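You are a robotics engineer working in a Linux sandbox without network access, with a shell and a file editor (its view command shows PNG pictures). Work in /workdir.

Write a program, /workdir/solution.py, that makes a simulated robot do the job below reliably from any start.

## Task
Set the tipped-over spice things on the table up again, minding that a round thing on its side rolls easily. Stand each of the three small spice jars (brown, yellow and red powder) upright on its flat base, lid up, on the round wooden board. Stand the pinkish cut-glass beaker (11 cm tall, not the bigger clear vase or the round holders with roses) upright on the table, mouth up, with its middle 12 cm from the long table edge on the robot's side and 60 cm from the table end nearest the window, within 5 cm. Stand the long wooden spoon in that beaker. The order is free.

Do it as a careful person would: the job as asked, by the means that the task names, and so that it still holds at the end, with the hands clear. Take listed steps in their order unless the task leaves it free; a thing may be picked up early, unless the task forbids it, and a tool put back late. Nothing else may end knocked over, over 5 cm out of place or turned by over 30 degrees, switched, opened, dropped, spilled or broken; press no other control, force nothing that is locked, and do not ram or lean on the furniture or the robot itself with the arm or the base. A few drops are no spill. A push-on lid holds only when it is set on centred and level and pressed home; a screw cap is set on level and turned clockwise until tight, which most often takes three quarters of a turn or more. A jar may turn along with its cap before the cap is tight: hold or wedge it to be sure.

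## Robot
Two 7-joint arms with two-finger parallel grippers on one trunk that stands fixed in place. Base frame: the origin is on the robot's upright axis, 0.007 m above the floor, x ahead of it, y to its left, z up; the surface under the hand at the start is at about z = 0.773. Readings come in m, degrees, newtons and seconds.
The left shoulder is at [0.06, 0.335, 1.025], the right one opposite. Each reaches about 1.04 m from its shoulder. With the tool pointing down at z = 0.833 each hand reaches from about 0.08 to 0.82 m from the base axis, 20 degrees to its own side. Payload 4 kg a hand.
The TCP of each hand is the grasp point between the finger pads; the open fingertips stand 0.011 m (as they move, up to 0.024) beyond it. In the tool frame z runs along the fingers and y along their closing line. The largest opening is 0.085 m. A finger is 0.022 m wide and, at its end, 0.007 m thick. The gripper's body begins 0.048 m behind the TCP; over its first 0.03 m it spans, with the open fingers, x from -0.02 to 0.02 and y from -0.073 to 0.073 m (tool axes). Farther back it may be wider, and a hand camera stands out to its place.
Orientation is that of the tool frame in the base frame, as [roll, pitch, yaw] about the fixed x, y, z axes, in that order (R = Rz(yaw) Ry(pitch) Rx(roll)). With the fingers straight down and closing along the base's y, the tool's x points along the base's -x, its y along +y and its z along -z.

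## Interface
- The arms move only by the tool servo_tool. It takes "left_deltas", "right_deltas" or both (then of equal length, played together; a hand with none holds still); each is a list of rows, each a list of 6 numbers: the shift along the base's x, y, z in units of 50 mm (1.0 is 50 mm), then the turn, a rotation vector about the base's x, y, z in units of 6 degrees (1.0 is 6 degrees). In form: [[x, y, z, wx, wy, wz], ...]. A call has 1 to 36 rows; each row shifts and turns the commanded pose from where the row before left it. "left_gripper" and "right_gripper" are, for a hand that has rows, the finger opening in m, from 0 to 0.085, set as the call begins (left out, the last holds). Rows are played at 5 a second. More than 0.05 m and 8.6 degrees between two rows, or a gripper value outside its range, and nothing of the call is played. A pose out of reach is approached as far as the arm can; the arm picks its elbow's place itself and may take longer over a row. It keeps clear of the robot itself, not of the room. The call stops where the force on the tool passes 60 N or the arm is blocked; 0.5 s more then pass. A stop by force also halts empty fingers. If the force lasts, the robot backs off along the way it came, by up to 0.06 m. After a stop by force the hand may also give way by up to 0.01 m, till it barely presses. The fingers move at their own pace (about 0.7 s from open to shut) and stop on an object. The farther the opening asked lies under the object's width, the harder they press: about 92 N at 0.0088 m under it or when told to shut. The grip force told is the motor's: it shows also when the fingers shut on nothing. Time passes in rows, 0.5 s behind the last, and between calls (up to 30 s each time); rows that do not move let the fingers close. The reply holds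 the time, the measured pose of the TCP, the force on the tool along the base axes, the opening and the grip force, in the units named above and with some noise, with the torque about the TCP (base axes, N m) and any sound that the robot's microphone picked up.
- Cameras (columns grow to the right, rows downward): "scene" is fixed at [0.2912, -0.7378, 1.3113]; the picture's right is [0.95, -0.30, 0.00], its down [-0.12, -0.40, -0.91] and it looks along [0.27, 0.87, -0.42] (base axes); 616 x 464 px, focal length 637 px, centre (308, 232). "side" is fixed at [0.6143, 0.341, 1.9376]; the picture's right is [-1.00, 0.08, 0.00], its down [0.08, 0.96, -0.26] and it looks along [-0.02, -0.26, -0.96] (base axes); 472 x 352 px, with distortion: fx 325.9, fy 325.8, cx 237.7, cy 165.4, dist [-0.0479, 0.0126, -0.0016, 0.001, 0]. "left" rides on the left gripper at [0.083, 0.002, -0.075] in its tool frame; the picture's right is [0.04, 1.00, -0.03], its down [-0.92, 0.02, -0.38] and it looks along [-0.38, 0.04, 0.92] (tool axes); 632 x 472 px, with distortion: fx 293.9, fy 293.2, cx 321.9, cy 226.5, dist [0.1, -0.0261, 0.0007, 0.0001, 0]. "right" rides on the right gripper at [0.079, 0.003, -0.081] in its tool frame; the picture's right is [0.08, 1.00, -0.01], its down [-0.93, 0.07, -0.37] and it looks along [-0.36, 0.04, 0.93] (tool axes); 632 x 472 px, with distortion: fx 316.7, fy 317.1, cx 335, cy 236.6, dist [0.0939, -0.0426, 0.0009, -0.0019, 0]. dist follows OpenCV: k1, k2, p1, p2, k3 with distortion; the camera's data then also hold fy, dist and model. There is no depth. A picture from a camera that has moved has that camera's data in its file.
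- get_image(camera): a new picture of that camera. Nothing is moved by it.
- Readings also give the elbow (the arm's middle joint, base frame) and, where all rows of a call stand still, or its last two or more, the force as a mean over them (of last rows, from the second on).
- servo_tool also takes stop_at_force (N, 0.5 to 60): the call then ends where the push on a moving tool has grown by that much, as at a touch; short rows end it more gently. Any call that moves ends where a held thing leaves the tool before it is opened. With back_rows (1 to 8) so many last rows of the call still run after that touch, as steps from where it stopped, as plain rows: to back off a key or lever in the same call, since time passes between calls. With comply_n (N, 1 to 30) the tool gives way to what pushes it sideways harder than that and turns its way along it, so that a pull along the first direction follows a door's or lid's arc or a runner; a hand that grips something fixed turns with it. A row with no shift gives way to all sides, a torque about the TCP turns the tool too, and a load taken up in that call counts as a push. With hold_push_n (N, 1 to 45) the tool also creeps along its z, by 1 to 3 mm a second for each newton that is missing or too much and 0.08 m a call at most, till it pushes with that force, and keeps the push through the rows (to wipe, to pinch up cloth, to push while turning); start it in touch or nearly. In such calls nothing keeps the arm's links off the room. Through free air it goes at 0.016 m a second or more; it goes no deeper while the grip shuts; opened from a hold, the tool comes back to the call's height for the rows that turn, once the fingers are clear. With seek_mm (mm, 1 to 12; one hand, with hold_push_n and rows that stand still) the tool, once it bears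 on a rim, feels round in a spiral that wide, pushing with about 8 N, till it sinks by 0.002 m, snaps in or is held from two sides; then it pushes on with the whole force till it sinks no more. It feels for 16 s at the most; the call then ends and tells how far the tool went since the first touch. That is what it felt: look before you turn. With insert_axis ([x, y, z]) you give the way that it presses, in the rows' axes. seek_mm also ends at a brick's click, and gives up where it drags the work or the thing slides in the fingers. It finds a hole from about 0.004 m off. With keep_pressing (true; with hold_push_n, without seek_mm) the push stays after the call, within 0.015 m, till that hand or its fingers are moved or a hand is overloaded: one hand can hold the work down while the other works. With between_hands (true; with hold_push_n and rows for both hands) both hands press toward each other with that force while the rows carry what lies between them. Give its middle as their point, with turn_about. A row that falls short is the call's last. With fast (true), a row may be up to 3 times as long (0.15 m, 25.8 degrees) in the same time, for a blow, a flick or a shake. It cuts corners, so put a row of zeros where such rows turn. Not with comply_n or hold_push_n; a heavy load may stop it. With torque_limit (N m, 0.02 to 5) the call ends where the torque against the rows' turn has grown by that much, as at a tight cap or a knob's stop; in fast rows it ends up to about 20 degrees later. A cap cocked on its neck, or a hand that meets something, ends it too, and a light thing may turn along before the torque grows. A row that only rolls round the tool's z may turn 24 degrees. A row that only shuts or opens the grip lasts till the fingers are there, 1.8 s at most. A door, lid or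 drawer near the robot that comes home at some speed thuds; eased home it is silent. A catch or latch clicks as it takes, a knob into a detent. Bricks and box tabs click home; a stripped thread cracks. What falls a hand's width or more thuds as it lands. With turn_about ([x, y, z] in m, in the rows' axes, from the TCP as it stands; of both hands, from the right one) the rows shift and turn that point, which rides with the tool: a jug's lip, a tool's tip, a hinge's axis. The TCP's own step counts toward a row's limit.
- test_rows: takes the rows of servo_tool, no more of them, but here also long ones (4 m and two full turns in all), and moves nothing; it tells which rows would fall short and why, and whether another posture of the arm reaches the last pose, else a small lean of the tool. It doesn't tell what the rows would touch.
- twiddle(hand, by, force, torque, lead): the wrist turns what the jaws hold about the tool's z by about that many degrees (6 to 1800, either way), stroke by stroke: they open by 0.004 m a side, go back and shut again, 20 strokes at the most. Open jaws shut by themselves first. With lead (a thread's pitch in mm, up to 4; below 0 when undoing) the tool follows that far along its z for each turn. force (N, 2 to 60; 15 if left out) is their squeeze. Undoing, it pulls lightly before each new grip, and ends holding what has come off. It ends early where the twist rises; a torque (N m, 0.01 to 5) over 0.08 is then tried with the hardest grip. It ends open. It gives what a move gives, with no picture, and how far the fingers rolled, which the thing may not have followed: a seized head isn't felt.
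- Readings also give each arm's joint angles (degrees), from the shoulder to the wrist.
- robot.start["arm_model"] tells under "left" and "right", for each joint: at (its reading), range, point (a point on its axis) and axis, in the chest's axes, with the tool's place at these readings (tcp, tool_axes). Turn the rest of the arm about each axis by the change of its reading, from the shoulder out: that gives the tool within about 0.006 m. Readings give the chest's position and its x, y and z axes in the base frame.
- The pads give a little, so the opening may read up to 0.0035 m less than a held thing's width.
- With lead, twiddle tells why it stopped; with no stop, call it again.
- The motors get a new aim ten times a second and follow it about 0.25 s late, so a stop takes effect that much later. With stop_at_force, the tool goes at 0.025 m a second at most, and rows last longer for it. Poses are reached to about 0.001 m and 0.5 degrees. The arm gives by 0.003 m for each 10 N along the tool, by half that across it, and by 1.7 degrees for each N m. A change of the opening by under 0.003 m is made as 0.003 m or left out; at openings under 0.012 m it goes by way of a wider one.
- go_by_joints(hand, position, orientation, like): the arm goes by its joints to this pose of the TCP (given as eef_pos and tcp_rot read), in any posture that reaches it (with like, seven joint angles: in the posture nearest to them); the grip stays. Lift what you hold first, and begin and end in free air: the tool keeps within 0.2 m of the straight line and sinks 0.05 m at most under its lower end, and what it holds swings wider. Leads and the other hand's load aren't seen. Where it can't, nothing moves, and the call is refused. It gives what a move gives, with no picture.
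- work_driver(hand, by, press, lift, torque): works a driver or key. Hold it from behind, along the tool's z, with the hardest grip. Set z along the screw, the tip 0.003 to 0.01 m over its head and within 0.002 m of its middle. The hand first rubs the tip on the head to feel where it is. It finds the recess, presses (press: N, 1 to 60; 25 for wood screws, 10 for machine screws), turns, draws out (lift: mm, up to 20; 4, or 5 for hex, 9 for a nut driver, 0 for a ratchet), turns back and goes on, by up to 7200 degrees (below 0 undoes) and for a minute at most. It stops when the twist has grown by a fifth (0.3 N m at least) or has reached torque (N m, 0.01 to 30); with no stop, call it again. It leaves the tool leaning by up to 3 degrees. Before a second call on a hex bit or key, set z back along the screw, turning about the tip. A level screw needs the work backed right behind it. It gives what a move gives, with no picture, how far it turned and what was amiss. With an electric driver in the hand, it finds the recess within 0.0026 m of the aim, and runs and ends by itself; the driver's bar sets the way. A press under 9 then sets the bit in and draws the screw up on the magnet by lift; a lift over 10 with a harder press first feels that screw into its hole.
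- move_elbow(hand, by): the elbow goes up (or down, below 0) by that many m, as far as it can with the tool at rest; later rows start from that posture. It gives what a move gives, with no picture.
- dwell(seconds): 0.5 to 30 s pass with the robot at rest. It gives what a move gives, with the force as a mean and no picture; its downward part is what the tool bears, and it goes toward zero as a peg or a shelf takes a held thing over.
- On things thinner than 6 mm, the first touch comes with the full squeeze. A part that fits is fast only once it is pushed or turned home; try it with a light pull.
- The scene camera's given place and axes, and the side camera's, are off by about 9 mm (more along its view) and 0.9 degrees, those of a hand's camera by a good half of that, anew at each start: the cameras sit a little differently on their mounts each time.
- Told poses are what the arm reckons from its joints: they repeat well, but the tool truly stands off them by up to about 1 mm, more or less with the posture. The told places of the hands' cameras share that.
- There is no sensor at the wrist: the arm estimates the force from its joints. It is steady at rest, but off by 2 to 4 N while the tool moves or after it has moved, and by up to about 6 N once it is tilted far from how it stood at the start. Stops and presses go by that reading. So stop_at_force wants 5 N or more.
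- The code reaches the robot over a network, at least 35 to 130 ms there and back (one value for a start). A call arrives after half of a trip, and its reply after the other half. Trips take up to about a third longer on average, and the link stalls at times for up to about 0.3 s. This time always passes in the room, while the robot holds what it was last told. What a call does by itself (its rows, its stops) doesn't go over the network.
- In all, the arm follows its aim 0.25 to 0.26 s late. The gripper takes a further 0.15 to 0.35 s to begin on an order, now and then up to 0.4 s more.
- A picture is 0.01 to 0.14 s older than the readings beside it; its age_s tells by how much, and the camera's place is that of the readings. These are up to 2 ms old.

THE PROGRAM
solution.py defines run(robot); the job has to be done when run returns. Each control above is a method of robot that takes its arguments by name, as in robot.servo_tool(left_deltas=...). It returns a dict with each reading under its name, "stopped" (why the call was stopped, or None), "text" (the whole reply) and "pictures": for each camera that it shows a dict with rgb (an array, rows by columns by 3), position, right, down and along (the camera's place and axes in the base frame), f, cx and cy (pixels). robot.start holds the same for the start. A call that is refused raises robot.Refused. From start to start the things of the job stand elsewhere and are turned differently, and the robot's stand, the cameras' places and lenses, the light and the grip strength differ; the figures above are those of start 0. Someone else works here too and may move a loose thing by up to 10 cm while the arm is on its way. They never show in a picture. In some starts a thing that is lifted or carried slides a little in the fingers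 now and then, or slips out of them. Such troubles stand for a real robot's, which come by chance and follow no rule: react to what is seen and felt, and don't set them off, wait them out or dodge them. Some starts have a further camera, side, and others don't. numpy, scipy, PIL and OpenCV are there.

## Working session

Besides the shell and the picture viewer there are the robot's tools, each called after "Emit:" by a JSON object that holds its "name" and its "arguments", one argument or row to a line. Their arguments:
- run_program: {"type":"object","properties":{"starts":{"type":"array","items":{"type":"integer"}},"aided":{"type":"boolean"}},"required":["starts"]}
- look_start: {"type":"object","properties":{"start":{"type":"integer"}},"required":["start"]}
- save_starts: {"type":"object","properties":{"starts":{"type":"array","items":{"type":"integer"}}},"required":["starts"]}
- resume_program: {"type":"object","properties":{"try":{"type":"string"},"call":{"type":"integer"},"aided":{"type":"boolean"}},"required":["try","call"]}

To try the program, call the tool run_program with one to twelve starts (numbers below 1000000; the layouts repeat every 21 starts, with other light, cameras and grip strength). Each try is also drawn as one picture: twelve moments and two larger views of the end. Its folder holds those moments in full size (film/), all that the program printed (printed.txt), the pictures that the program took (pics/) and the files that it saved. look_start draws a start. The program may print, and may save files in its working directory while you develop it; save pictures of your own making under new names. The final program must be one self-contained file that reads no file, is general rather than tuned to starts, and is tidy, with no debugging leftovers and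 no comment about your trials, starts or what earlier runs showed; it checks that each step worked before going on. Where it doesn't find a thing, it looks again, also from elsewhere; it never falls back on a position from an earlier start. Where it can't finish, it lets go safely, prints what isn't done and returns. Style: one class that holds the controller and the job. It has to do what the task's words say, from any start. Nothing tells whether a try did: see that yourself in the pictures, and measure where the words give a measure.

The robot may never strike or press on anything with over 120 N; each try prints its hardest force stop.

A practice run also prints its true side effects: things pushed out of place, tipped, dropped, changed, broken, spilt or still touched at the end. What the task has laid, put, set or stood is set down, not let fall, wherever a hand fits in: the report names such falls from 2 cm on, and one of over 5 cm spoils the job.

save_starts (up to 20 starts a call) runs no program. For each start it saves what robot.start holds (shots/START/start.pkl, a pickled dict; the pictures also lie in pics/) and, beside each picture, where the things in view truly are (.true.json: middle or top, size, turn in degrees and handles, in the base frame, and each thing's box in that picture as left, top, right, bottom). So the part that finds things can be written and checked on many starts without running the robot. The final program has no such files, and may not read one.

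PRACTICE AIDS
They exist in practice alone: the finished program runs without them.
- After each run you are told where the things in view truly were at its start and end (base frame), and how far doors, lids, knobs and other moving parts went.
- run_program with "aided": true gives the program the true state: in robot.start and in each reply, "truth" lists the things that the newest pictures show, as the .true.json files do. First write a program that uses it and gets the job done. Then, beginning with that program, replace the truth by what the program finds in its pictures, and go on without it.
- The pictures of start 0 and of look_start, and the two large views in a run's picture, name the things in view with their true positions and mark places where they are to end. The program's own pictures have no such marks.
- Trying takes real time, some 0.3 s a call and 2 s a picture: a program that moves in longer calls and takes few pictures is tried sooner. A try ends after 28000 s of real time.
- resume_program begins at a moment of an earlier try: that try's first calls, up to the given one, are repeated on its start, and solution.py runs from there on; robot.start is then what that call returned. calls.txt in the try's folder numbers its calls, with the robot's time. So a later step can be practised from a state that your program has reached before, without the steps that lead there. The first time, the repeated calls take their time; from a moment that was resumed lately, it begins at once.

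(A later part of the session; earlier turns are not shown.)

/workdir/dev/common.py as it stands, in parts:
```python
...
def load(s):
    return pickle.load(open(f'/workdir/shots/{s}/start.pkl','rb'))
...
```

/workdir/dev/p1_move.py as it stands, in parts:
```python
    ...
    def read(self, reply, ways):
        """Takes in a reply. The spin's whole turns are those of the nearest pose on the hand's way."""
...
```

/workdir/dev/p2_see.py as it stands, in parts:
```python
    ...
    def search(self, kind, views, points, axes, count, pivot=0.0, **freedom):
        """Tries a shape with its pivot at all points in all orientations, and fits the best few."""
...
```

```bash
cd /workdir/runs; python - <<'E'
import re,glob
R=[]
for f in sorted(glob.glob('*/dbg.txt')):
    if f<'008': continue
    for part in open(f).read().split('PLAN ')[1:]:
        kind=part.split()[0]; part=part.split('SURVEY')[0].split('STRESS drop')[0]
        m=[(float(t),float(w),float(g)) for t,w,g in re.findall(r'servo ([\d.]+) .*? w([\d.]+) g([\d.]+)',part) if float(g)>5]
        if not m: continue
        bad=[x for x in m if x[1]<m[0][1]-0.0013]; left=re.search(r'servo ([\d.]+) .*left the tool',part)
        t=bad[0][0] if bad else float(left[1]) if left else None
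        R.append((kind,round(m[0][2]),t and round(t-m[0][0],1),f.split('/')[0][1:].replace('_start','/'),m[0][1]))
for k in ('beaker','jar','spoon'):
    print(k,'ok',sorted(r[1] for r in R if r[0]==k and r[2] is None)); print('   slip',[r[1:] for r in R if r[0]==k and r[2]])
E
python - <<'E'
import pickle,numpy as np
s=pickle.load(open('/workdir/shots/0/start.pkl','rb')); m=s['arm_model']['right']; print(m if len(str(m))<1500 else str(m)[:1500])
E
```

```text
beaker ok [17, 18, 18, 20, 22, 22, 22, 22, 22, 23, 26, 26, 26, 27, 28, 29, 30, 33, 35, 37, 38, 40, 43, 43, 46, 47, 47, 47, 48, 48, 49, 49, 49, 49, 50, 51, 51, 52, 55, 56, 57, 64, 64, 66, 72, 77, 78, 78, 81, 86, 91, 92]
   slip [(82, 2.4, '08/8', 0.0768), (34, 7.0, '09/36', 0.0759), (31, 2.8, '11/900002', 0.0707), (51, 5.5, '11/900002', 0.0717), (29, 10.2, '11/900009', 0.0733), (22, 162.7, '11/900012', 0.0764), (77, 2.4, '13/900018', 0.0747), (77, 2.8, '13/900018', 0.0753)]
jar ok [16, 16, 16, 17, 17, 17, 17, 18, 20, 21, 21, 22, 22, 22, 22, 22, 23, 23, 23, 26, 26, 26, 26, 26, 26, 26, 26, 27, 29, 29, 29, 30, 30, 30, 30, 31, 31, 31, 31, 31, 31, 33, 37, 37, 38, 39, 39, 39, 39, 39, 40, 40, 40, 41, 41, 42, 42, 42, 43, 43, 43, 43, 44, 45, 45, 45, 46, 46, 46, 46, 46, 46, 46, 47, 47, 47, 47, 47, 48, 48, 48, 48, 49, 49, 51, 51, 51, 52, 54, 55, 55, 55, 57, 58, 61, 63, 64, 64, 64, 65, 65, 65, 67, 69, 69, 69, 71, 72, 81, 86, 86]
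   slip [(21, 6.0, '08/16', 0.042), (27, 5.9, '09/23', 0.0419), (17, 4.4, '11/900008', 0.0419)]
spoon ok [21, 26, 27, 29, 29, 30, 30, 44, 44, 44, 44, 48, 49, 50, 50, 51, 52, 59, 63, 66, 66, 71, 72, 79, 80, 80, 83, 84, 84, 86, 89, 94, 96]
   slip [(70, 4.3, '08/10', 0.012), (59, 9.6, '09/20', 0.0115), (88, 3.2, '09/33', 0.0115), (30, 13.8, '11/900009', 0.0112)]
{'at': [31.19, 7.92, -4.94, 70.39, 0.74, 101.71, 143.97], 'range': [[-175.0, 175.0], [-126.0, 126.0], [-175.0, 175.0], [2.0, 145.0], [-175.0, 175.0], [-117.0, 117.0], [-175.0, 175.0]], 'point': [[0.06, -0.33, -0.1284], [0.0628, -0.3346, 0.0], [0.0909, -0.325, 0.2084], [0.1119, -0.3049, 0.4168], [0.2734, -0.1799, 0.4592], [0.3573, -0.1189, 0.4807], [0.3573, -0.1189, 0.3133]], 'axis': [[0.0, 0.0, 1.0], [-0.5179, 0.8555, 0.0], [-0.1179, -0.0714, -0.9905], [-0.5888, 0.8082, 0.0119], [-0.7928, -0.5746, -0.2031], [-0.5867, 0.8098, -0.0008], [-0.0007, 0.0005, 1.0]], 'slides': [False, False, False, False, False, False, False], 'tcp': [0.3574, -0.1189, 0.1712], 'tool_axes': [[-1.0, 0.0017, -0.0007], [0.0017, 1.0, -0.0005], [0.0007, -0.0005, -1.0]]}
```

```bash
cd /workdir && cat dev/build.sh && wc -l dev/p*.py && cat dev/p0_head.py dev/p1_move.py
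```

```text
cd /workdir; cat dev/p[0-9]_*.py > solution.py
[ "$1" = final ] || cat dev/debug.py >> solution.py
[ "$1" = stress ] && cat dev/stress.py >> solution.py
python -c "import ast;ast.parse(open('/workdir/solution.py').read())" && wc -l solution.py
  118 dev/p0_head.py
  129 dev/p1_move.py
  297 dev/p2_see.py
  188 dev/p3_find.py
  250 dev/p4_plan.py
  175 dev/p5_job.py
   90 dev/per0.py
   45 dev/prof.py
 1292 total
"""Stands the spice jars on the board, the beaker at its place and the spoon in the beaker.

The job runs in rounds. Each round looks the table over with both hand cameras, finds the
things by their outlines, and moves one thing that is not yet as it should be. The next
round's look is the check of that step.

A hand's pose is (x, y, z, lean_x, lean_y, spin) in metres and degrees: the fingers lean from
straight down toward the base's x and y, and the spin counts whole turns of the wrist.
A thing's frame has its origin in its foot (the spoon's: the tip of its bowl) and z along it.
"""
import itertools
from contextlib import suppress
from types import SimpleNamespace as Record

import cv2
import numpy as np
from scipy import ndimage
from scipy.optimize import least_squares
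from scipy.spatial.transform import Rotation

# The task's measures for the beaker.
FROM_EDGE, FROM_END, WELL_PLACED = 0.12, 0.60, 0.03
MOST_ROUNDS, MOST_DOUBT = 24, 7

# The robot.
SIDE = {"left": 1, "right": -1}
SHOULDER = np.array([0.06, 0.335, 1.025])
UPPER_ARM, FOREARM, WRIST_TO_TCP = 0.42, 0.314, 0.31
WIDE = 0.085
UP = np.array([0.0, 0.0, 1.0])
RISE = np.array([0.0, 0.0, 1.0, 0.0, 0.0, 0.0])
STAND_OFF = 0.085
CARRY_HEIGHT = 0.023
TOUCH = 8.0

# The hand behind its fingers, as boxes in the tool's frame: knuckles, body, camera, its bracket, wrist.
HAND_BOXES = (((-0.020, 0.020), (-0.066, 0.066), (-0.095, -0.042)),
              ((-0.052, 0.040), (-0.040, 0.040), (-0.150, -0.080)),
              ((0.060, 0.107), (-0.018, 0.018), (-0.118, -0.073)),
              ((0.035, 0.082), (-0.046, 0.046), (-0.172, -0.138)),
              ((-0.047, 0.047), (-0.047, 0.047), (-0.340, -0.150)))

# Poses from which the left hand looks at the table; the right one mirrors them.
# A hand rests at the first, with its joints at about these angles.
STATIONS = np.array([
    (0.45, 0.42, 1.12, 22, -35, -70),
    (0.64, 0.38, 1.13, 18, -32, -60),
    (0.64, 0.16, 1.15, 28, -5, -10),
    (0.42, 0.17, 1.15, 35, -6, -10),
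    (0.46, 0.54, 1.15, 22, 4, 0),
])
REST_POSTURE = [-43.0, 11.0, 0.0, 95.0, -40.0, 85.0, 121.0]

# The map of the table: rows along x, columns along y; obstacles are kept grown by each of the margins.
CELL = 0.002
MAP_ORIGIN = np.array([0.22, -1.0])
MAP_SHAPE = (440, 900)
MARGINS = (0.0, 0.004, 0.008, 0.014, 0.024)
TIGHTNESS = (10.0, 3.0, 1.2, 0.5, 0.3)
EDGE_UNIT = np.float32(4096)

# Nominal shapes: sides as lines of (height, radius), rims as (height, radius, way of facing),
# and a flat oval as (height of its middle, half length, half width).
SHAPES = {
    "jar": dict(sides=[[(0.004, 0.0218), (0.070, 0.0218)], [(0.086, 0.0198), (0.102, 0.0198)]],
                rims=[(0.103, 0.019, 1), (0.001, 0.020, -1)]),
    "beaker": dict(sides=[[(0.003, 0.0327), (0.018, 0.0373), (0.036, 0.0394), (0.056, 0.0404),
                           (0.072, 0.0399), (0.092, 0.0378), (0.108, 0.0353)]],
                   rims=[(0.1105, 0.0348, 1), (0.002, 0.0317, -1)]),
    "spoon": dict(sides=[[(0.088, 0.0052), (0.292, 0.0063)]], oval=(0.042, 0.042, 0.024)),
    "handle": dict(sides=[[(0.125, 0.0054), (0.285, 0.0063)]]),
    "cup": dict(sides=[[(0.050, 0.0365), (0.092, 0.039)]], rims=[(0.094, 0.039, 1)]),
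    "bowl": dict(rims=[(0.085, 0.087, 1)]),
    "board": dict(rims=[(0.023, 0.160, 1)]),
}
RADIUS = {"jar": 0.0215, "beaker": 0.040, "spoon": 0.006, "board": 0.160}
LID_MIDDLE = 0.094
BEAKER_HEIGHT, BEAKER_FLOOR = 0.111, 0.010
BOARD_HEIGHT = 0.024
SPOON_LEAN = 13

# Where the jars best stand, in degrees round the board from its front toward the robot's left.
JAR_ANGLES = (-42, 6, 54)

# How things are taken, the best of each first: heights along the thing, slants of the fingers toward its
# foot and openings for the approach; for a lying thing also how far the fingertips pass its axis (in radii)
# and the hand's rolls round that axis.
GRIPS = {
    "jar": Record(heights=(0.066,), slants=(45, 35, 55, 25, 70, 15), openings=(0.066, 0.054),
                  depths=(0.85,), rolls=(0,)),
    "hemmed-in jar": Record(heights=(0.05, 0.066, 0.03, 0.014), slants=(0, 30, -30), openings=(0.051,),
                            depths=(0.85, 0.3), rolls=(0, 8, -8, 15, -15, 22, -22)),
    "beaker": Record(heights=(0.101,), slants=(65, 55, 75, 45), openings=(WIDE,), depths=(1,), rolls=(0,)),
    "lying beaker": Record(heights=(0.087,), slants=(45, 35, 55), openings=(WIDE,), depths=(1,), rolls=(0,)),
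    "spoon": Record(heights=(0.17, 0.20, 0.23), slants=(8, 0, 18), openings=(0.036,), depths=(0.85,), rolls=(0,)),
}
SHUT = {"jar": 0.036, "beaker": 0.067, "spoon": 0.0}


class SpiceTable:
    """The controller and the job. A step that goes wrong raises RuntimeError; the next round looks anew."""

    def __init__(self, robot):
        self.robot = robot
        self.troubles = (RuntimeError, ValueError, IndexError, robot.Refused)
        self.random = np.random.default_rng(0)
        self.shapes = {kind: self.make_shape(**shape) for kind, shape in SHAPES.items()}
        self.cells = MAP_ORIGIN + CELL * np.moveaxis(np.indices(MAP_SHAPE), 0, -1)
        self.seat = {hand: np.zeros(6) for hand in SIDE}
        self.white = {hand: np.ones(3, np.float32) for hand in SIDE}
        self.pose = {}
        self.reading = None
        self.table_z = self.table_axes = self.corner = None
        self.scene = self.relief = None
        self.held_width = 0.0
        self.doubt = 0
        self.failed = []

    # ------------------------------------------------------------------ moving

    @staticmethod
    def axes_of(pose):
        """The tool's axes, as columns, for one pose or many."""
        pose = np.asarray(pose, float)
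        lean = Rotation.from_rotvec(pose[..., 3:] @ [[0, -1, 0], [1, 0, 0], [0, 0, 0]], degrees=True)
        return (lean * Rotation.from_rotvec(pose[..., 5:] * UP, degrees=True)).as_matrix() * [1, -1, -1]

    def pose_of(self, at, axes, spin=0.0):
        """The pose, or poses, with this TCP and these axes, within half a turn of the given spin."""
        fingers = axes[..., 2]
        aside = np.linalg.norm(fingers[..., :2], axis=-1, keepdims=True) + 1e-12
        pose = np.zeros(fingers.shape[:-1] + (6,))
        pose[..., :3] = at
        pose[..., 3:5] = fingers[..., :2] / aside * np.degrees(np.arctan2(aside, -fingers[..., 2:]))
        x = np.einsum("...ij,...i->...j", self.axes_of(pose), axes[..., 0])
        pose[..., 5] = spin + (np.degrees(np.arctan2(-x[..., 1], x[..., 0])) - spin + 180) % 360 - 180
        return pose

    def backed(self, pose, by):
        """A pose drawn back along its fingers."""
        return np.concatenate([pose[..., :3] - by * self.axes_of(pose)[..., 2], pose[..., 3:]], -1)

    @staticmethod
    def mirrored(hand, pose):
        return pose * np.where([0, 1, 0, 0, 1, 1], SIDE[hand], 1)

    @staticmethod
    def finger_reach(opening):
        """How far the fingertips stand beyond the TCP."""
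        return np.interp(opening, (0.01, 0.03, 0.045, 0.06, 0.075, WIDE), (0.024, 0.0232, 0.0217, 0.019, 0.015, 0.011))

    def read(self, reply, ways):
        """Takes in a reply. The spin's whole turns are those of the nearest pose on the hand's way."""
        self.reading = reply
        for hand, way in ways.items():
            at = np.array(reply[hand + "_eef_pos"])
            axes = Rotation.from_euler("xyz", reply[hand + "_tcp_rot"], degrees=True).as_matrix()
            off = np.linalg.norm(way[:, :3] - at, axis=1) + np.linalg.norm(self.axes_of(way) - axes, axis=(1, 2))
            self.pose[hand] = self.pose_of(at, axes, way[off.argmin(), 5])

    def steps(self, hand, poses, shift, turn):
        """Cuts a hand's way through these poses into steps; shift is one limit or one for each leg."""
        way = [self.pose[hand]]
        for pose, most in zip(poses, np.broadcast_to(shift, len(poses))):
            change = pose - way[-1]
            count = max(np.linalg.norm(change[:3]) / most, (np.hypot(*change[3:5]) + abs(change[5])) / turn)
            way += list(np.linspace(way[-1], pose, int(count) + 2)[1:])
        return np.array(way)

    def rows(self, way):
        axes = Rotation.from_matrix(self.axes_of(way))
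        turns = (axes[1:] * axes[:-1].inv()).as_rotvec(degrees=True)
        return np.hstack([np.diff(way[:, :3], axis=0) / 0.05, turns / 6]).tolist()

    def drive(self, goals, shift=0.04, **options):
        """Moves hands through lists of poses. Tells whether they got there without being stopped."""
        ways = {hand: self.steps(hand, poses, shift, 8) for hand, poses in goals.items()}
        count = max(len(way) for way in ways.values()) + 2
        for first in range(0, count - 1, 36):
            part = {hand: np.pad(way, ((0, count - len(way)), (0, 0)), "edge")[first:first + 37]
                    for hand, way in ways.items()}
            reply = self.robot.servo_tool(**{hand + "_deltas": self.rows(way) for hand, way in part.items()},
                                          **options)
            self.read(reply, part)
            if any("out of reach" in name for name in reply):
                raise RuntimeError("the arm fell short of a pose")
            if reply["stopped"]:
                return False
        return True

    def move(self, goals, **options):
        if not self.drive(goals, **options):
            raise RuntimeError(f"the arm was stopped: {self.reading['stopped']}")

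    def set_fingers(self, hand, opening):
        reply = self.robot.servo_tool(**{hand + "_deltas": [[0] * 6] * 5, hand + "_gripper": float(opening)})
        self.read(reply, {hand: self.pose[hand][None]})

    def holds(self, hand):
        return self.reading[hand + "_grasp_force"] > 5 and self.reading[hand + "_gripper_width"] > 0.005

    def holds_firmly(self, hand):
        """A load that has slid to the pads' ends shows in a smaller opening."""
        return self.holds(hand) and self.reading[hand + "_gripper_width"] > self.held_width - 0.0013

    def can_follow(self, hand, poses):
        try:
            reply = self.robot.test_rows(**{hand + "_deltas": self.rows(self.steps(hand, poses, 0.5, 40))})
        except self.robot.Refused:
            return False
        return "every row is in reach" in reply

    def station(self, hand, pose):
        """A hand's pose for looking, raised over the tallest thing known."""
        lack = 0 if self.relief is None else self.table_z + self.relief[0].max() + 0.10 - pose[2]
        return self.mirrored(hand, pose + RISE * max(lack, 0))

    def watch(self, hand, point):
        """Turns a resting hand so that its camera shows that point."""
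        x, y, z = point - self.pose[hand][:3] - 0.1 * UP
        heading, lean = np.arctan2(y, x), np.degrees(np.arctan2(np.hypot(x, y), -z))
        pose = np.r_[self.pose[hand][:3], lean * np.cos(heading), lean * np.sin(heading), np.degrees(heading)]
        if self.can_follow(hand, [pose]):
            self.move({hand: [pose]})

    def rest(self):
        """Brings the empty hands, the lower one first, up and to their resting places in the usual posture."""
        for hand in sorted(SIDE, key=lambda hand: self.pose[hand][2]):
            home = self.station(hand, STATIONS[0])
            turn = Rotation.from_matrix(self.axes_of(home)).as_euler("xyz", degrees=True)
            x, y, z, *lean, spin = self.pose[hand]
            aloft = np.r_[min(x, 0.62), y, max(z, home[2]), np.multiply(lean, 40 / max(np.hypot(*lean), 40)), spin]
            for stop in (aloft, aloft, home):
                try:
                    self.move({hand: self.overhead(self.pose[hand], stop) if self.scene else [stop]})
                except RuntimeError:
                    with suppress(self.robot.Refused):
                        self.read(self.robot.move_elbow(hand=hand, by=0.2), {hand: self.pose[hand][None]})
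                with suppress(self.robot.Refused):
                    if self.pose[hand][2] > home[2] - 0.08:
                        reply = self.robot.go_by_joints(hand=hand, position=home[:3].tolist(),
                                                        orientation=turn.tolist(), like=REST_POSTURE)
                        self.read(reply, {hand: home[None]})
                        break
            if np.linalg.norm(self.pose[hand][:3] - home[:3]) > 0.05:
                raise RuntimeError(f"the {hand} arm did not get to its resting place")
```

```bash
cd /workdir && cat dev/p4_plan.py dev/p5_job.py
```

```text
    # ------------------------------------------------------------------ free space

    def height_of(self, thing):
        """A map of how high a thing reaches over the table; vessels count as closed."""
        points = thing.at + thing.size * self.shapes[thing.kind].skin @ thing.axes.T
        cells = np.clip(np.int32(np.rint((points[:, :2] - MAP_ORIGIN) / CELL)), 0, np.subtract(MAP_SHAPE, 1))
        heights = np.zeros(MAP_SHAPE, np.float32)
        if self.stands(thing) and thing.kind != "spoon":
            outline = cv2.convexHull(np.int32(cells[:, ::-1]).copy())
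            return cv2.fillConvexPoly(heights, outline, points[:, 2].max() - self.table_z)
        np.maximum.at(heights, tuple(cells.T), points[:, 2] - self.table_z)
        return cv2.morphologyEx(heights, cv2.MORPH_CLOSE, self.disc(0.012))

    def map_obstacles(self, things):
        """Sets the relief that the hand and its load have to stay above, once for each margin."""
        board = self.height_of(self.scene.board)
        heights = np.max([self.scene.clutter] + [self.height_of(thing) for thing in things], 0)
        self.relief = np.array([cv2.dilate(np.maximum(board, heights + margin * np.float32(heights > 0)),
                                           self.disc(margin)) for margin in MARGINS])

    def hand_points(self, opening):
        """Points on the hand's surface, in the tool's frame."""
        half, tip = opening / 2, self.finger_reach(opening)
        finger = (((-0.011, 0.011), (half, half + 0.008), (tip - 0.018, tip)),
                  ((-0.011, 0.011), (half, half + 0.014), (tip - 0.040, tip - 0.018)),
                  ((-0.018, 0.018), (half, half + 0.029), (tip - 0.062, tip - 0.040)))
        parts = []
        for box in finger + HAND_BOXES:
            spacing = 0.008 if box in finger else 0.02
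            points = np.array(list(itertools.product(*(np.linspace(a, b, int((b - a) / spacing) + 2) for a, b in box))))
            points = points[(points[..., None] == np.array(box)).any((1, 2))]
            parts += [points, points * (1, -1, 1)] if box in finger else [points]
        return np.vstack(parts)

    def headroom(self, at, axes, points, margin=slice(None)):
        """How far these points of the tool's frame stay over the relief; the hand's body wants more room."""
        placed = points @ axes.T + at
        cells = np.clip(np.int32((placed[:, :2] - MAP_ORIGIN) / CELL + 0.5), 0, np.subtract(MAP_SHAPE, 1))
        heights = placed[:, 2] - self.table_z - 0.01 * (points[:, 2] < -0.06)
        return (heights - self.relief[margin, cells[:, 0], cells[:, 1]]).min(-1)

    def overhead(self, start, end):
        """A way for an empty hand: straight up, across well over everything, and straight down."""
        way, points = np.linspace(start, end, 21), self.hand_points(WIDE)
        lowest = [pose[2] - self.headroom(pose[:3], axes, points, -1) for pose, axes in zip(way, self.axes_of(way))]
        height = max(max(lowest) + 0.03, self.table_z + 0.21)
        return [pose + RISE * max(height - pose[2], 0) for pose in (start, end)] + [end]

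    def low_way(self, start, end, points):
        """Ways for a loaded hand from over one pose to over another, round obstacles; the lowest first."""
        part = np.linspace(0, 1, 29)
        bends = [np.zeros(3)] + [far * way for far in (0.035, 0.07, 0.12) for way in self.orientations(0, 45)[:, :, 0]]
        ways = []
        for bend, turning in itertools.product(bends, ((0.05, 0.95), (0.05, 0.65), (0.35, 0.95))):
            way = start + part[:, None] * (end - start)
            way[:, 3:] = start[3:] + np.interp(part, turning, (0, 1))[:, None] * (end - start)[3:]
            way[:, :3] += np.sin(np.pi * part)[:, None] * bend
            axes = self.axes_of(way)
            from_ends = np.minimum(*(np.linalg.norm(way[:, :2] - pose[:2], axis=1) for pose in (start, end)))
            margins = np.digitize(from_ends, (0.008, 0.02, 0.04))
            needed = np.array([pose[2] + CARRY_HEIGHT - self.headroom(pose[:3], turn, points, margin)
                               for pose, turn, margin in zip(way, axes, margins)])
            needed = ndimage.maximum_filter1d(needed, 3)
            way[:, 2] = np.minimum(np.maximum.accumulate(needed), np.maximum.accumulate(needed[::-1])[::-1])
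            ways.append((way[:, 2].mean() + way[:, 2].max() + 0.15 * np.linalg.norm(bend) - 0.02 * np.ptp(turning), way))
        return [way for _, way in sorted(ways, key=lambda pair: pair[0])]

    # ------------------------------------------------------------------ planning

    def grasps(self, thing, grip):
        """The ways to take a thing, as the tool's place and axes in the thing's frame; the hand is toward its x."""
        shut = SHUT[thing.kind] * thing.size
        choices = (grip.heights, np.radians(grip.slants), grip.openings, grip.depths, (1, -1))
        for choice in itertools.product(*map(enumerate, choices)):
            ranks, (height, slant, opening, depth, camera) = zip(*choice)
            fingers, closing = -np.array([np.cos(slant), 0, np.sin(slant)]), np.array([0, camera, 0])
            drop = self.finger_reach(shut + 0.005) * np.cos(slant) + 0.011 * abs(np.sin(slant))
            out = 0 if self.stands(thing) else max(drop - depth * RADIUS[thing.kind], 0)
            yield Record(at=np.array([out, 0, height * thing.size]), opening=opening, shut=shut,
                         axes=np.column_stack([np.cross(closing, fingers), closing, fingers]),
                         cost=np.dot(ranks, (0.4, 0.25, 0.8, 1.5, 0)))

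    def reach_for(self, hand, grasp, at, axes):
        """The hand's poses for a grasp of a thing at many poses, and how hard each is for the arm."""
        tool, tcp = axes @ grasp.axes, at + axes @ grasp.at
        shoulder = SHOULDER * (1, SIDE[hand], 1)
        strain = np.zeros(len(tool))
        for back in (STAND_OFF, 0):
            wrist = tcp - (WRIST_TO_TCP + back) * tool[:, :, 2]
            x, y, z = (wrist - shoulder).T
            far, heading = np.sqrt(x * x + y * y + z * z), np.arctan2(y, x)
            poses = self.pose_of(tcp, tool, np.degrees(heading))
            pitch = np.arcsin(z / far) - np.arccos(np.clip((far ** 2 + FOREARM ** 2 - UPPER_ARM ** 2)
                                                           / (2 * far * FOREARM), -1, 1))
            forearm = np.column_stack([np.cos(pitch) * np.cos(heading), np.cos(pitch) * np.sin(heading), np.sin(pitch)])
            bend = np.degrees(np.arccos(np.clip((forearm * tool[:, :, 2]).sum(1), -1, 1)))
            for value, easy, limit in ((far, 0.60, 0.70), (far, 0.36, 0.27), (bend, 80, 115), (bend, 20, -15),
                                       (abs(poses[:, 5] - np.degrees(heading)), 120, 190),
                                       (SIDE[hand] * wrist[:, 1], 0.05, -0.15),
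                                       (np.hypot(wrist[:, 0], wrist[:, 1]), 0.30, 0.20)):
                part = np.maximum((value - easy) / (limit - easy), 0)
                strain += np.where(part < 1, 1.5 * part ** 2, np.inf)
        return poses, strain

    def best_pose(self, hand, grasp, points, options):
        """Of a thing's optional poses (places, axes, costs), the one that suits the hand best: cost, pose, number."""
        at, axes, costs = options
        poses, strain = self.reach_for(hand, grasp, at, axes)
        costs = costs + strain
        for plan in self.failed:
            for pose in (plan.take, plan.put) * (plan.hand == hand):
                costs += np.exp(-(((poses - pose) / (0.04, 0.04, 0.04, 20, 20, 30)) ** 2).sum(1))
        best = (np.inf, None, None)
        for k in np.argsort(costs):
            if costs[k] >= best[0]:
                break
            room = self.headroom(poses[k, :3], axes[k] @ grasp.axes, points)
            cost = costs[k] + (room < 0) @ TIGHTNESS + 100 * max(-room[0], 0)
            if cost < best[0]:
                best = (cost, poses[k], k)
        return best

    @staticmethod
    def options(places, costs, axes):
        """All pairs of a place and an orientation."""
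        return np.repeat(places, len(axes), 0), np.tile(axes, (len(places), 1, 1)), np.repeat(costs, len(axes))

    def plans(self, thing, make_goals, grip, extra=0.0):
        """For each hand and grasp, the best plan to move a thing to one of its goals."""
        self.map_obstacles([other for other in self.scene.things if other is not thing])
        goals = make_goals(thing)
        rolls = np.arange(0, 360, 15) if self.stands(thing) else np.array(grip.rolls)
        starts = self.options([thing.at], [0.0],
                              thing.axes @ Rotation.from_rotvec(rolls[:, None] * UP, degrees=True).as_matrix())
        plans = []
        for grasp in self.grasps(thing, grip) if len(goals[0]) else ():
            points = self.hand_points(grasp.opening)
            swept = np.vstack([points - back * UP for back in (0, STAND_OFF / 2, STAND_OFF)])
            for hand in SIDE:
                take_cost, take, i = self.best_pose(hand, grasp, swept, starts)
                put_cost, put, k = self.best_pose(hand, grasp, swept, goals)
                if take_cost + put_cost < np.inf:
                    plans.append(Record(hand=hand, grasp=grasp, take=take, put=put, relief=self.relief, found=thing,
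                                        thing=self.changed(thing, axes=starts[1][i]),
                                        goal=self.changed(thing, at=goals[0][k], axes=goals[1][k]),
                                        cost=extra + grasp.cost + take_cost + put_cost + abs(put - take)[5] / 400))
        return plans

    def elbow_room(self, points, floor):
        """The distance from points to the nearest obstacle that reaches over that height."""
        room = CELL * ndimage.distance_transform_edt(self.relief[0] < floor + 0.005)
        return ndimage.map_coordinates(room, np.moveaxis((points[..., :2] - MAP_ORIGIN) / CELL, -1, 0), order=1)

    def jar_goals(self, jar):
        """Free places as far in on the board as the bowl allows, the jars keeping their order from right to left."""
        board = self.scene.board
        angles, radii = np.arange(-90, 111, 10), np.arange(0.09, RADIUS["board"] * board.size - 0.036, 0.002)
        outward = Rotation.from_euler("z", -angles, degrees=True).apply(np.r_[-self.table_axes[:, 0], 0])
        spots = np.r_[board.at[:2], self.table_z + BOARD_HEIGHT] + radii[:, None, None] * outward
        free = self.elbow_room(spots, BOARD_HEIGHT) > RADIUS["jar"] + 0.015
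        usable = np.flatnonzero(free.any(0))
        inmost = free.argmax(0)[usable]
        spots = spots[inmost, usable]
        rank = sum(self.on_table(other.at)[1] < self.on_table(jar.at)[1] for other in self.scene.jars)
        costs = 30 * (radii[inmost] - radii[0]) + ((angles[usable] - JAR_ANGLES[rank]) / 16) ** 2
        return self.options(spots, costs, self.orientations(0, 15))

    def beaker_place(self):
        return np.r_[self.corner + self.table_axes @ (FROM_EDGE, FROM_END), self.table_z]

    def beaker_goals(self, _):
        shifts = np.vstack([np.zeros(3), 0.7 * WELL_PLACED * self.orientations(0, 45)[:, :, 0]])
        spots = self.beaker_place() + shifts
        lack = np.maximum(RADIUS["beaker"] + 0.01 - self.elbow_room(spots, 0), 0)
        return self.options(spots, 150 * np.linalg.norm(shifts, axis=1) + 700 * lack, self.orientations(0, 15))

    def spoon_goals(self, _):
        """The spoon's tip on the beaker's floor, its handle leaning away from the hand.

        The hand best comes from the front, so that the other hand's camera sees the spoon's lean.
        """
        axes = self.orientations(SPOON_LEAN, 10)
        return self.scene.beaker.at + BEAKER_FLOOR * UP + 0.003 * axes[:, :, 0], axes, 2 * axes[:, 1, 0] ** 4

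    def side_goals(self, thing):
        """Free places on the table's front strip; what lies there best has its top toward the robot."""
        from_edge, from_end = self.on_table(self.cells)
        region = (from_edge > 0.06) & (from_edge < 0.24) & (from_end > 0.15) & (abs(self.cells[..., 1]) < 0.55)
        tip, height = (0, 0) if thing.kind == "beaker" else (90, RADIUS[thing.kind])
        at, axes, _ = self.options(self.places(region, height, 15), 0.0, self.orientations(tip, 30))
        spine = self.spine(thing, at, axes)
        from_place = np.linalg.norm((spine - self.beaker_place())[..., :2], axis=2) - RADIUS["beaker"]
        room = np.minimum(self.elbow_room(spine, 0), np.inf if thing.kind == "jar" else from_place)
        room = np.minimum(room, self.on_table(spine)[0] + 0.015).min(0)
        costs = 3 * np.linalg.norm(at - thing.at, axis=1) + 30 * np.maximum(0.14 - room, 0) + axes[:, 0, 2]
        return at[room > 0.055], axes[room > 0.055], costs[room > 0.055]

    def spine(self, thing, at, axes):
        """Points along a thing's axis, for many poses of it."""
        length = thing.size * self.shapes[thing.kind].skin[:, 2].max()
        return at + np.linspace(0, length, 8)[:, None, None] * axes[:, :, 2]

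    def is_hemmed_in(self, jar):
        """Whether a jar lies close by something else, or with its lid away from the robot."""
        self.map_obstacles([other for other in self.scene.things if other is not jar])
        room = self.elbow_room(self.spine(jar, jar.at, jar.axes[None]), 0).min()
        return not self.stands(jar) and (room < 0.045 or jar.axes[0, 2] > 0.2)

    def next_plans(self, jars, beaker_placed):
        """Plans for the jars, else the beaker, else the spoon; where all are cramped, also for making room."""
        beaker, spoon = self.scene.beaker, self.scene.spoon
        spoon_lies = spoon and not self.stands(spoon)
        grips = {**GRIPS, "beaker": GRIPS["lying beaker"]} if beaker and not self.stands(beaker) else GRIPS
        plans, targets = [], []
        if jars:
            targets = [jar.at for jar in jars]
            for jar in jars:
                plans += self.plans(jar, self.jar_goals, grips["jar"])
        elif beaker and not beaker_placed:
            targets = [self.beaker_place()]
            plans = self.plans(beaker, self.beaker_goals, grips["beaker"])
        elif beaker and spoon_lies:
            plans = self.plans(spoon, self.spoon_goals, grips["spoon"])
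        if targets and min([plan.cost for plan in plans], default=np.inf) > TIGHTNESS[0] - 2 * self.doubt:
            for thing in [spoon] * bool(spoon_lies) + [beaker] * bool(jars and beaker):
                footprint = self.cells[self.height_of(thing) > 0]
                if np.linalg.norm(footprint[:, None] - np.array(targets)[:, :2], axis=2).min() < 0.09:
                    plans += self.plans(thing, self.side_goals, grips[thing.kind], 3.0)
            for jar in filter(self.is_hemmed_in, jars):
                plans += self.plans(jar, self.side_goals, grips["hemmed-in jar"], 4.0 - self.doubt)
        return plans

    def choose(self, jars, beaker_placed):
        """The cheapest plan that the arm can follow."""
        for _ in range(20):
            plan = min(self.next_plans(jars, beaker_placed), key=lambda plan: plan.cost, default=None)
            if not plan:
                break
            self.relief = plan.relief
            taking = self.overhead(self.pose[plan.hand], self.backed(plan.take, STAND_OFF)) + [plan.take]
            if any(self.can_follow(plan.hand, [*taking, *way[::4], plan.put, self.backed(plan.put, STAND_OFF)])
                   for way in self.carrying_ways(plan, plan.take)[:3]):
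                return plan
            self.failed.append(self.changed(plan, relief=None))
        raise RuntimeError("what is left was not found or is out of reach")

    def carrying_ways(self, plan, start):
        load = (plan.thing.size * self.shapes[plan.thing.kind].skin[::3] - plan.grasp.at) @ plan.grasp.axes
        return self.low_way(start, plan.put, np.vstack([self.hand_points(plan.grasp.shut + 0.006), load]))

    # ------------------------------------------------------------------ handling

    def refit(self, thing, views, pivot):
        """Finds a thing on the table again in fresh views; it has to be about where it was."""
        turns = [] if self.stands(thing) else [0.015 if thing.kind == "spoon" else 0.04]
        found = self.fit(thing, views, turns=turns, pivot=pivot)
        if found.score < 0.5 * min(thing.score, 0.8) or np.linalg.norm(found.at - thing.at) > 0.012:
            raise RuntimeError(f"the {thing.kind} is no longer where it was")
        return found

    def tool_pose(self, thing, grasp, spin):
        return self.pose_of(thing.at + thing.axes @ grasp.at, thing.axes @ grasp.axes, spin)

    def approach(self, plan):
        """Goes before the thing, looks at it from close by, and gives the plan with its place put right."""
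        hand, grasp = plan.hand, plan.grasp
        self.watch(next(other for other in SIDE if other != hand), plan.put[:3])
        self.move({hand: self.overhead(self.pose[hand], self.backed(plan.take, STAND_OFF))},
                  **{hand + "_gripper": grasp.opening})
        thing = self.refit(plan.thing, self.look([hand]), grasp.at[2])
        return self.changed(plan, thing=thing, take=self.tool_pose(thing, grasp, plan.take[5]))

    def grip(self, plan):
        """Feels its way in, with a last look just before the thing, and shuts the fingers."""
        hand = plan.hand
        self.move({hand: [self.backed(plan.take, 0.07), self.backed(plan.take, 0.045)]}, stop_at_force=TOUCH)
        thing = self.refit(plan.thing, self.look([hand]), plan.grasp.at[2])
        take = self.tool_pose(thing, plan.grasp, plan.take[5])
        self.move({hand: [self.backed(take, 0.035), take]}, stop_at_force=TOUCH)
        self.set_fingers(hand, plan.grasp.shut)
        self.held_width = self.reading[hand + "_gripper_width"]
        if not self.holds(hand):
            raise RuntimeError(f"the fingers missed the {thing.kind}")

    def in_hand(self, plan, views):
        """Gives the plan for the load as it now sits: it may have slid along the pads or turned between them."""
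        pose, grasp = self.pose[plan.hand], plan.grasp
        tool = self.axes_of(pose)
        axes = tool @ grasp.axes.T
        x, y, z = axes.T
        freedom = dict(shifts=(0.003 * x, 0.001 * y, 0.005 * z), turns=(0.005, 0.05))
        held = self.fit(self.changed(plan.thing, at=pose[:3] - axes @ grasp.at, axes=axes), views,
                        pivot=grasp.at[2], **freedom)

        spare = self.shapes[held.kind].skin[:, 2].max() - grasp.at[2]
        slides = np.array(list(itertools.product(np.arange(-0.02, 0.021, 0.004), [0], np.arange(-0.01, spare, 0.005))))
        turns = Rotation.from_rotvec(np.arange(-40, 41, 2.5)[:, None] * y, degrees=True).as_matrix() @ axes
        slides, turns, _ = self.options(slides, 0, turns)
        places = pose[:3] - np.einsum("nij,nj->ni", turns, grasp.at + slides)
        k = self.support(held.kind, views, places, turns, held.size, "soft").argmax()
        slid = self.fit(self.changed(held, at=places[k], axes=turns[k]), views, pivot=grasp.at[2], **freedom)

        held = slid if slid.score > held.score + 0.15 else held
        if held.score > 0.4:
            grasp = self.changed(grasp, at=(pose[:3] - held.at) @ held.axes, axes=held.axes.T @ tool)
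        return self.changed(plan, grasp=grasp, put=self.tool_pose(plan.goal, grasp, plan.put[5]))

    def carry(self, plan):
        """Carries the load over its goal in short legs, feeling after each, and looking where it goes high.

        Gives the plan for the load as it then sits, and whether it got there without sliding much.
        """
        hand = plan.hand
        ways = self.carrying_ways(plan, self.pose[hand])
        way = next((way for way in ways[:8] if self.can_follow(hand, [*way[::4], plan.put])), ways[0])
        way = self.steps(hand, way, 0.01, 8)
        feet = way[:, :3] - self.axes_of(way) @ (plan.grasp.at @ plan.grasp.axes)
        legs = np.cumsum(np.linalg.norm(np.diff(feet, axis=0), axis=1)) // 0.022
        ends = np.r_[np.flatnonzero(np.diff(legs)) + 1, len(way) - 1]
        for first, last in zip(np.r_[0, ends] + 1, ends):
            self.move({hand: way[first:last + 1]})
            if not self.holds_firmly(hand):
                raise RuntimeError(f"the {plan.thing.kind} is slipping out")
            if last == ends[-1] or feet[last, 2] > self.table_z + CARRY_HEIGHT + 0.015 and last > 0.6 * len(way):
                seen = self.in_hand(plan, self.look())
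                if np.linalg.norm(seen.grasp.at @ seen.grasp.axes - plan.grasp.at @ plan.grasp.axes) > 0.016:
                    return seen, False
        self.move({hand: [seen.put + RISE * (way[-1, 2] - plan.put[2])]}, shift=0.01)
        return seen, True

    def deliver(self, plan):
        """Brings the load to its goal and lowers it until it bears."""
        hand = plan.hand
        for _ in range(5):
            plan, arrived = self.carry(plan)
            if not arrived:
                continue
            put = plan.put.copy()
            if plan.goal.kind == "spoon" and self.stands(plan.goal):
                put[:3] += self.refit(self.scene.beaker, self.look(), 0).at - self.scene.beaker.at
            over = put + RISE * (self.pose[hand][2] - put[2])
            self.drive({hand: [over, put + 0.005 * RISE, put - 0.02 * RISE]}, (0.01, 0.02, 0.0012), stop_at_force=TOUCH)
            if not self.holds(hand):
                raise RuntimeError(f"the {plan.thing.kind} slipped out")
            if self.pose[hand][2] < put[2] + 0.02:
                return
            self.move({hand: [over]}, shift=0.01)
        raise RuntimeError(f"the {plan.thing.kind} could not be set down")

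    def carry_out(self, plan):
        """Moves one thing. If that fails, a load is put back, or else set down where it is."""
        plan, hand = self.approach(plan), plan.hand
        thing = plan.thing
        try:
            self.grip(plan)
            self.deliver(plan)
            thing = plan.goal
        except self.troubles:
            self.failed.append(self.changed(plan, relief=None))
            self.read(self.robot.dwell(seconds=1.0), {})
            with suppress(*self.troubles):
                if self.holds_firmly(hand):
                    self.deliver(self.changed(plan, goal=thing, put=plan.take))
            if self.holds(hand):
                low = self.pose[hand] + RISE * (self.table_z + 0.02 - self.pose[hand][2])
                self.drive({hand: [low]}, 0.003, stop_at_force=TOUCH)
            raise
        finally:
            self.map_obstacles([other for other in self.scene.things if other is not plan.found] + [thing])
            self.set_fingers(hand, plan.grasp.opening)
            self.drive({hand: [self.backed(self.pose[hand], STAND_OFF)]}, 0.012)

    # ------------------------------------------------------------------ the job

    def survey(self):
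        """Looks the table over and leaves the hands at rest."""
        views = self.look() if self.corner is None else []
        self.rest()
        views += self.tour()
        self.rest()
        if self.corner is None:
            self.calibrate(views)
            self.find_corner(self.top_view(views, 0))
        self.understand(views[-2 * len(STATIONS):])

    def on_board(self, jar):
        board = self.scene.board
        return (self.stands(jar) and jar.at[2] > self.table_z + BOARD_HEIGHT / 2
                and np.linalg.norm((jar.at - board.at)[:2]) < RADIUS["board"] * board.size - 0.03)

    def take_stock(self):
        """Gives the jars still to move, whether the beaker is at its place, and in words what is not done."""
        jars, beaker, spoon = self.scene.jars, self.scene.beaker, self.scene.spoon
        astray = [jar for jar in jars if not self.on_board(jar)]
        placed = beaker and self.stands(beaker) and np.linalg.norm(beaker.at - self.beaker_place()) < WELL_PLACED
        missing = 3 - len(jars) + len(astray)
        checks = ((missing == 0, f"standing {missing} of the jars on the board"),
                  (placed, "standing the beaker at its place"),
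                  (spoon and self.stands(spoon), "standing the spoon in the beaker"))
        return astray, placed, [words for done, words in checks if not done]

    def work(self):
        start = self.robot.start
        self.read(start, {hand: self.mirrored(hand, np.array([[0, 0, 0, 0, 0, -start[hand + "_joint angles"][6]]]))
                          for hand in SIDE})
        undone = ["the whole job"]
        for rounds_left in reversed(range(MOST_ROUNDS)):
            try:
                self.survey()
                jars, beaker_placed, undone = self.take_stock()
                if not undone or not rounds_left or self.doubt >= MOST_DOUBT:
                    break
                self.carry_out(self.choose(jars, beaker_placed))
                self.doubt, self.failed = 0, []
            except self.troubles as trouble:
                print(f"Looking again, since {trouble}.")
                self.doubt += 1
                if self.doubt > MOST_DOUBT:
                    break
        print("Not done: " + "; ".join(undone) + "." if undone else "All done.")


def run(robot):
    SpiceTable(robot).work()
```

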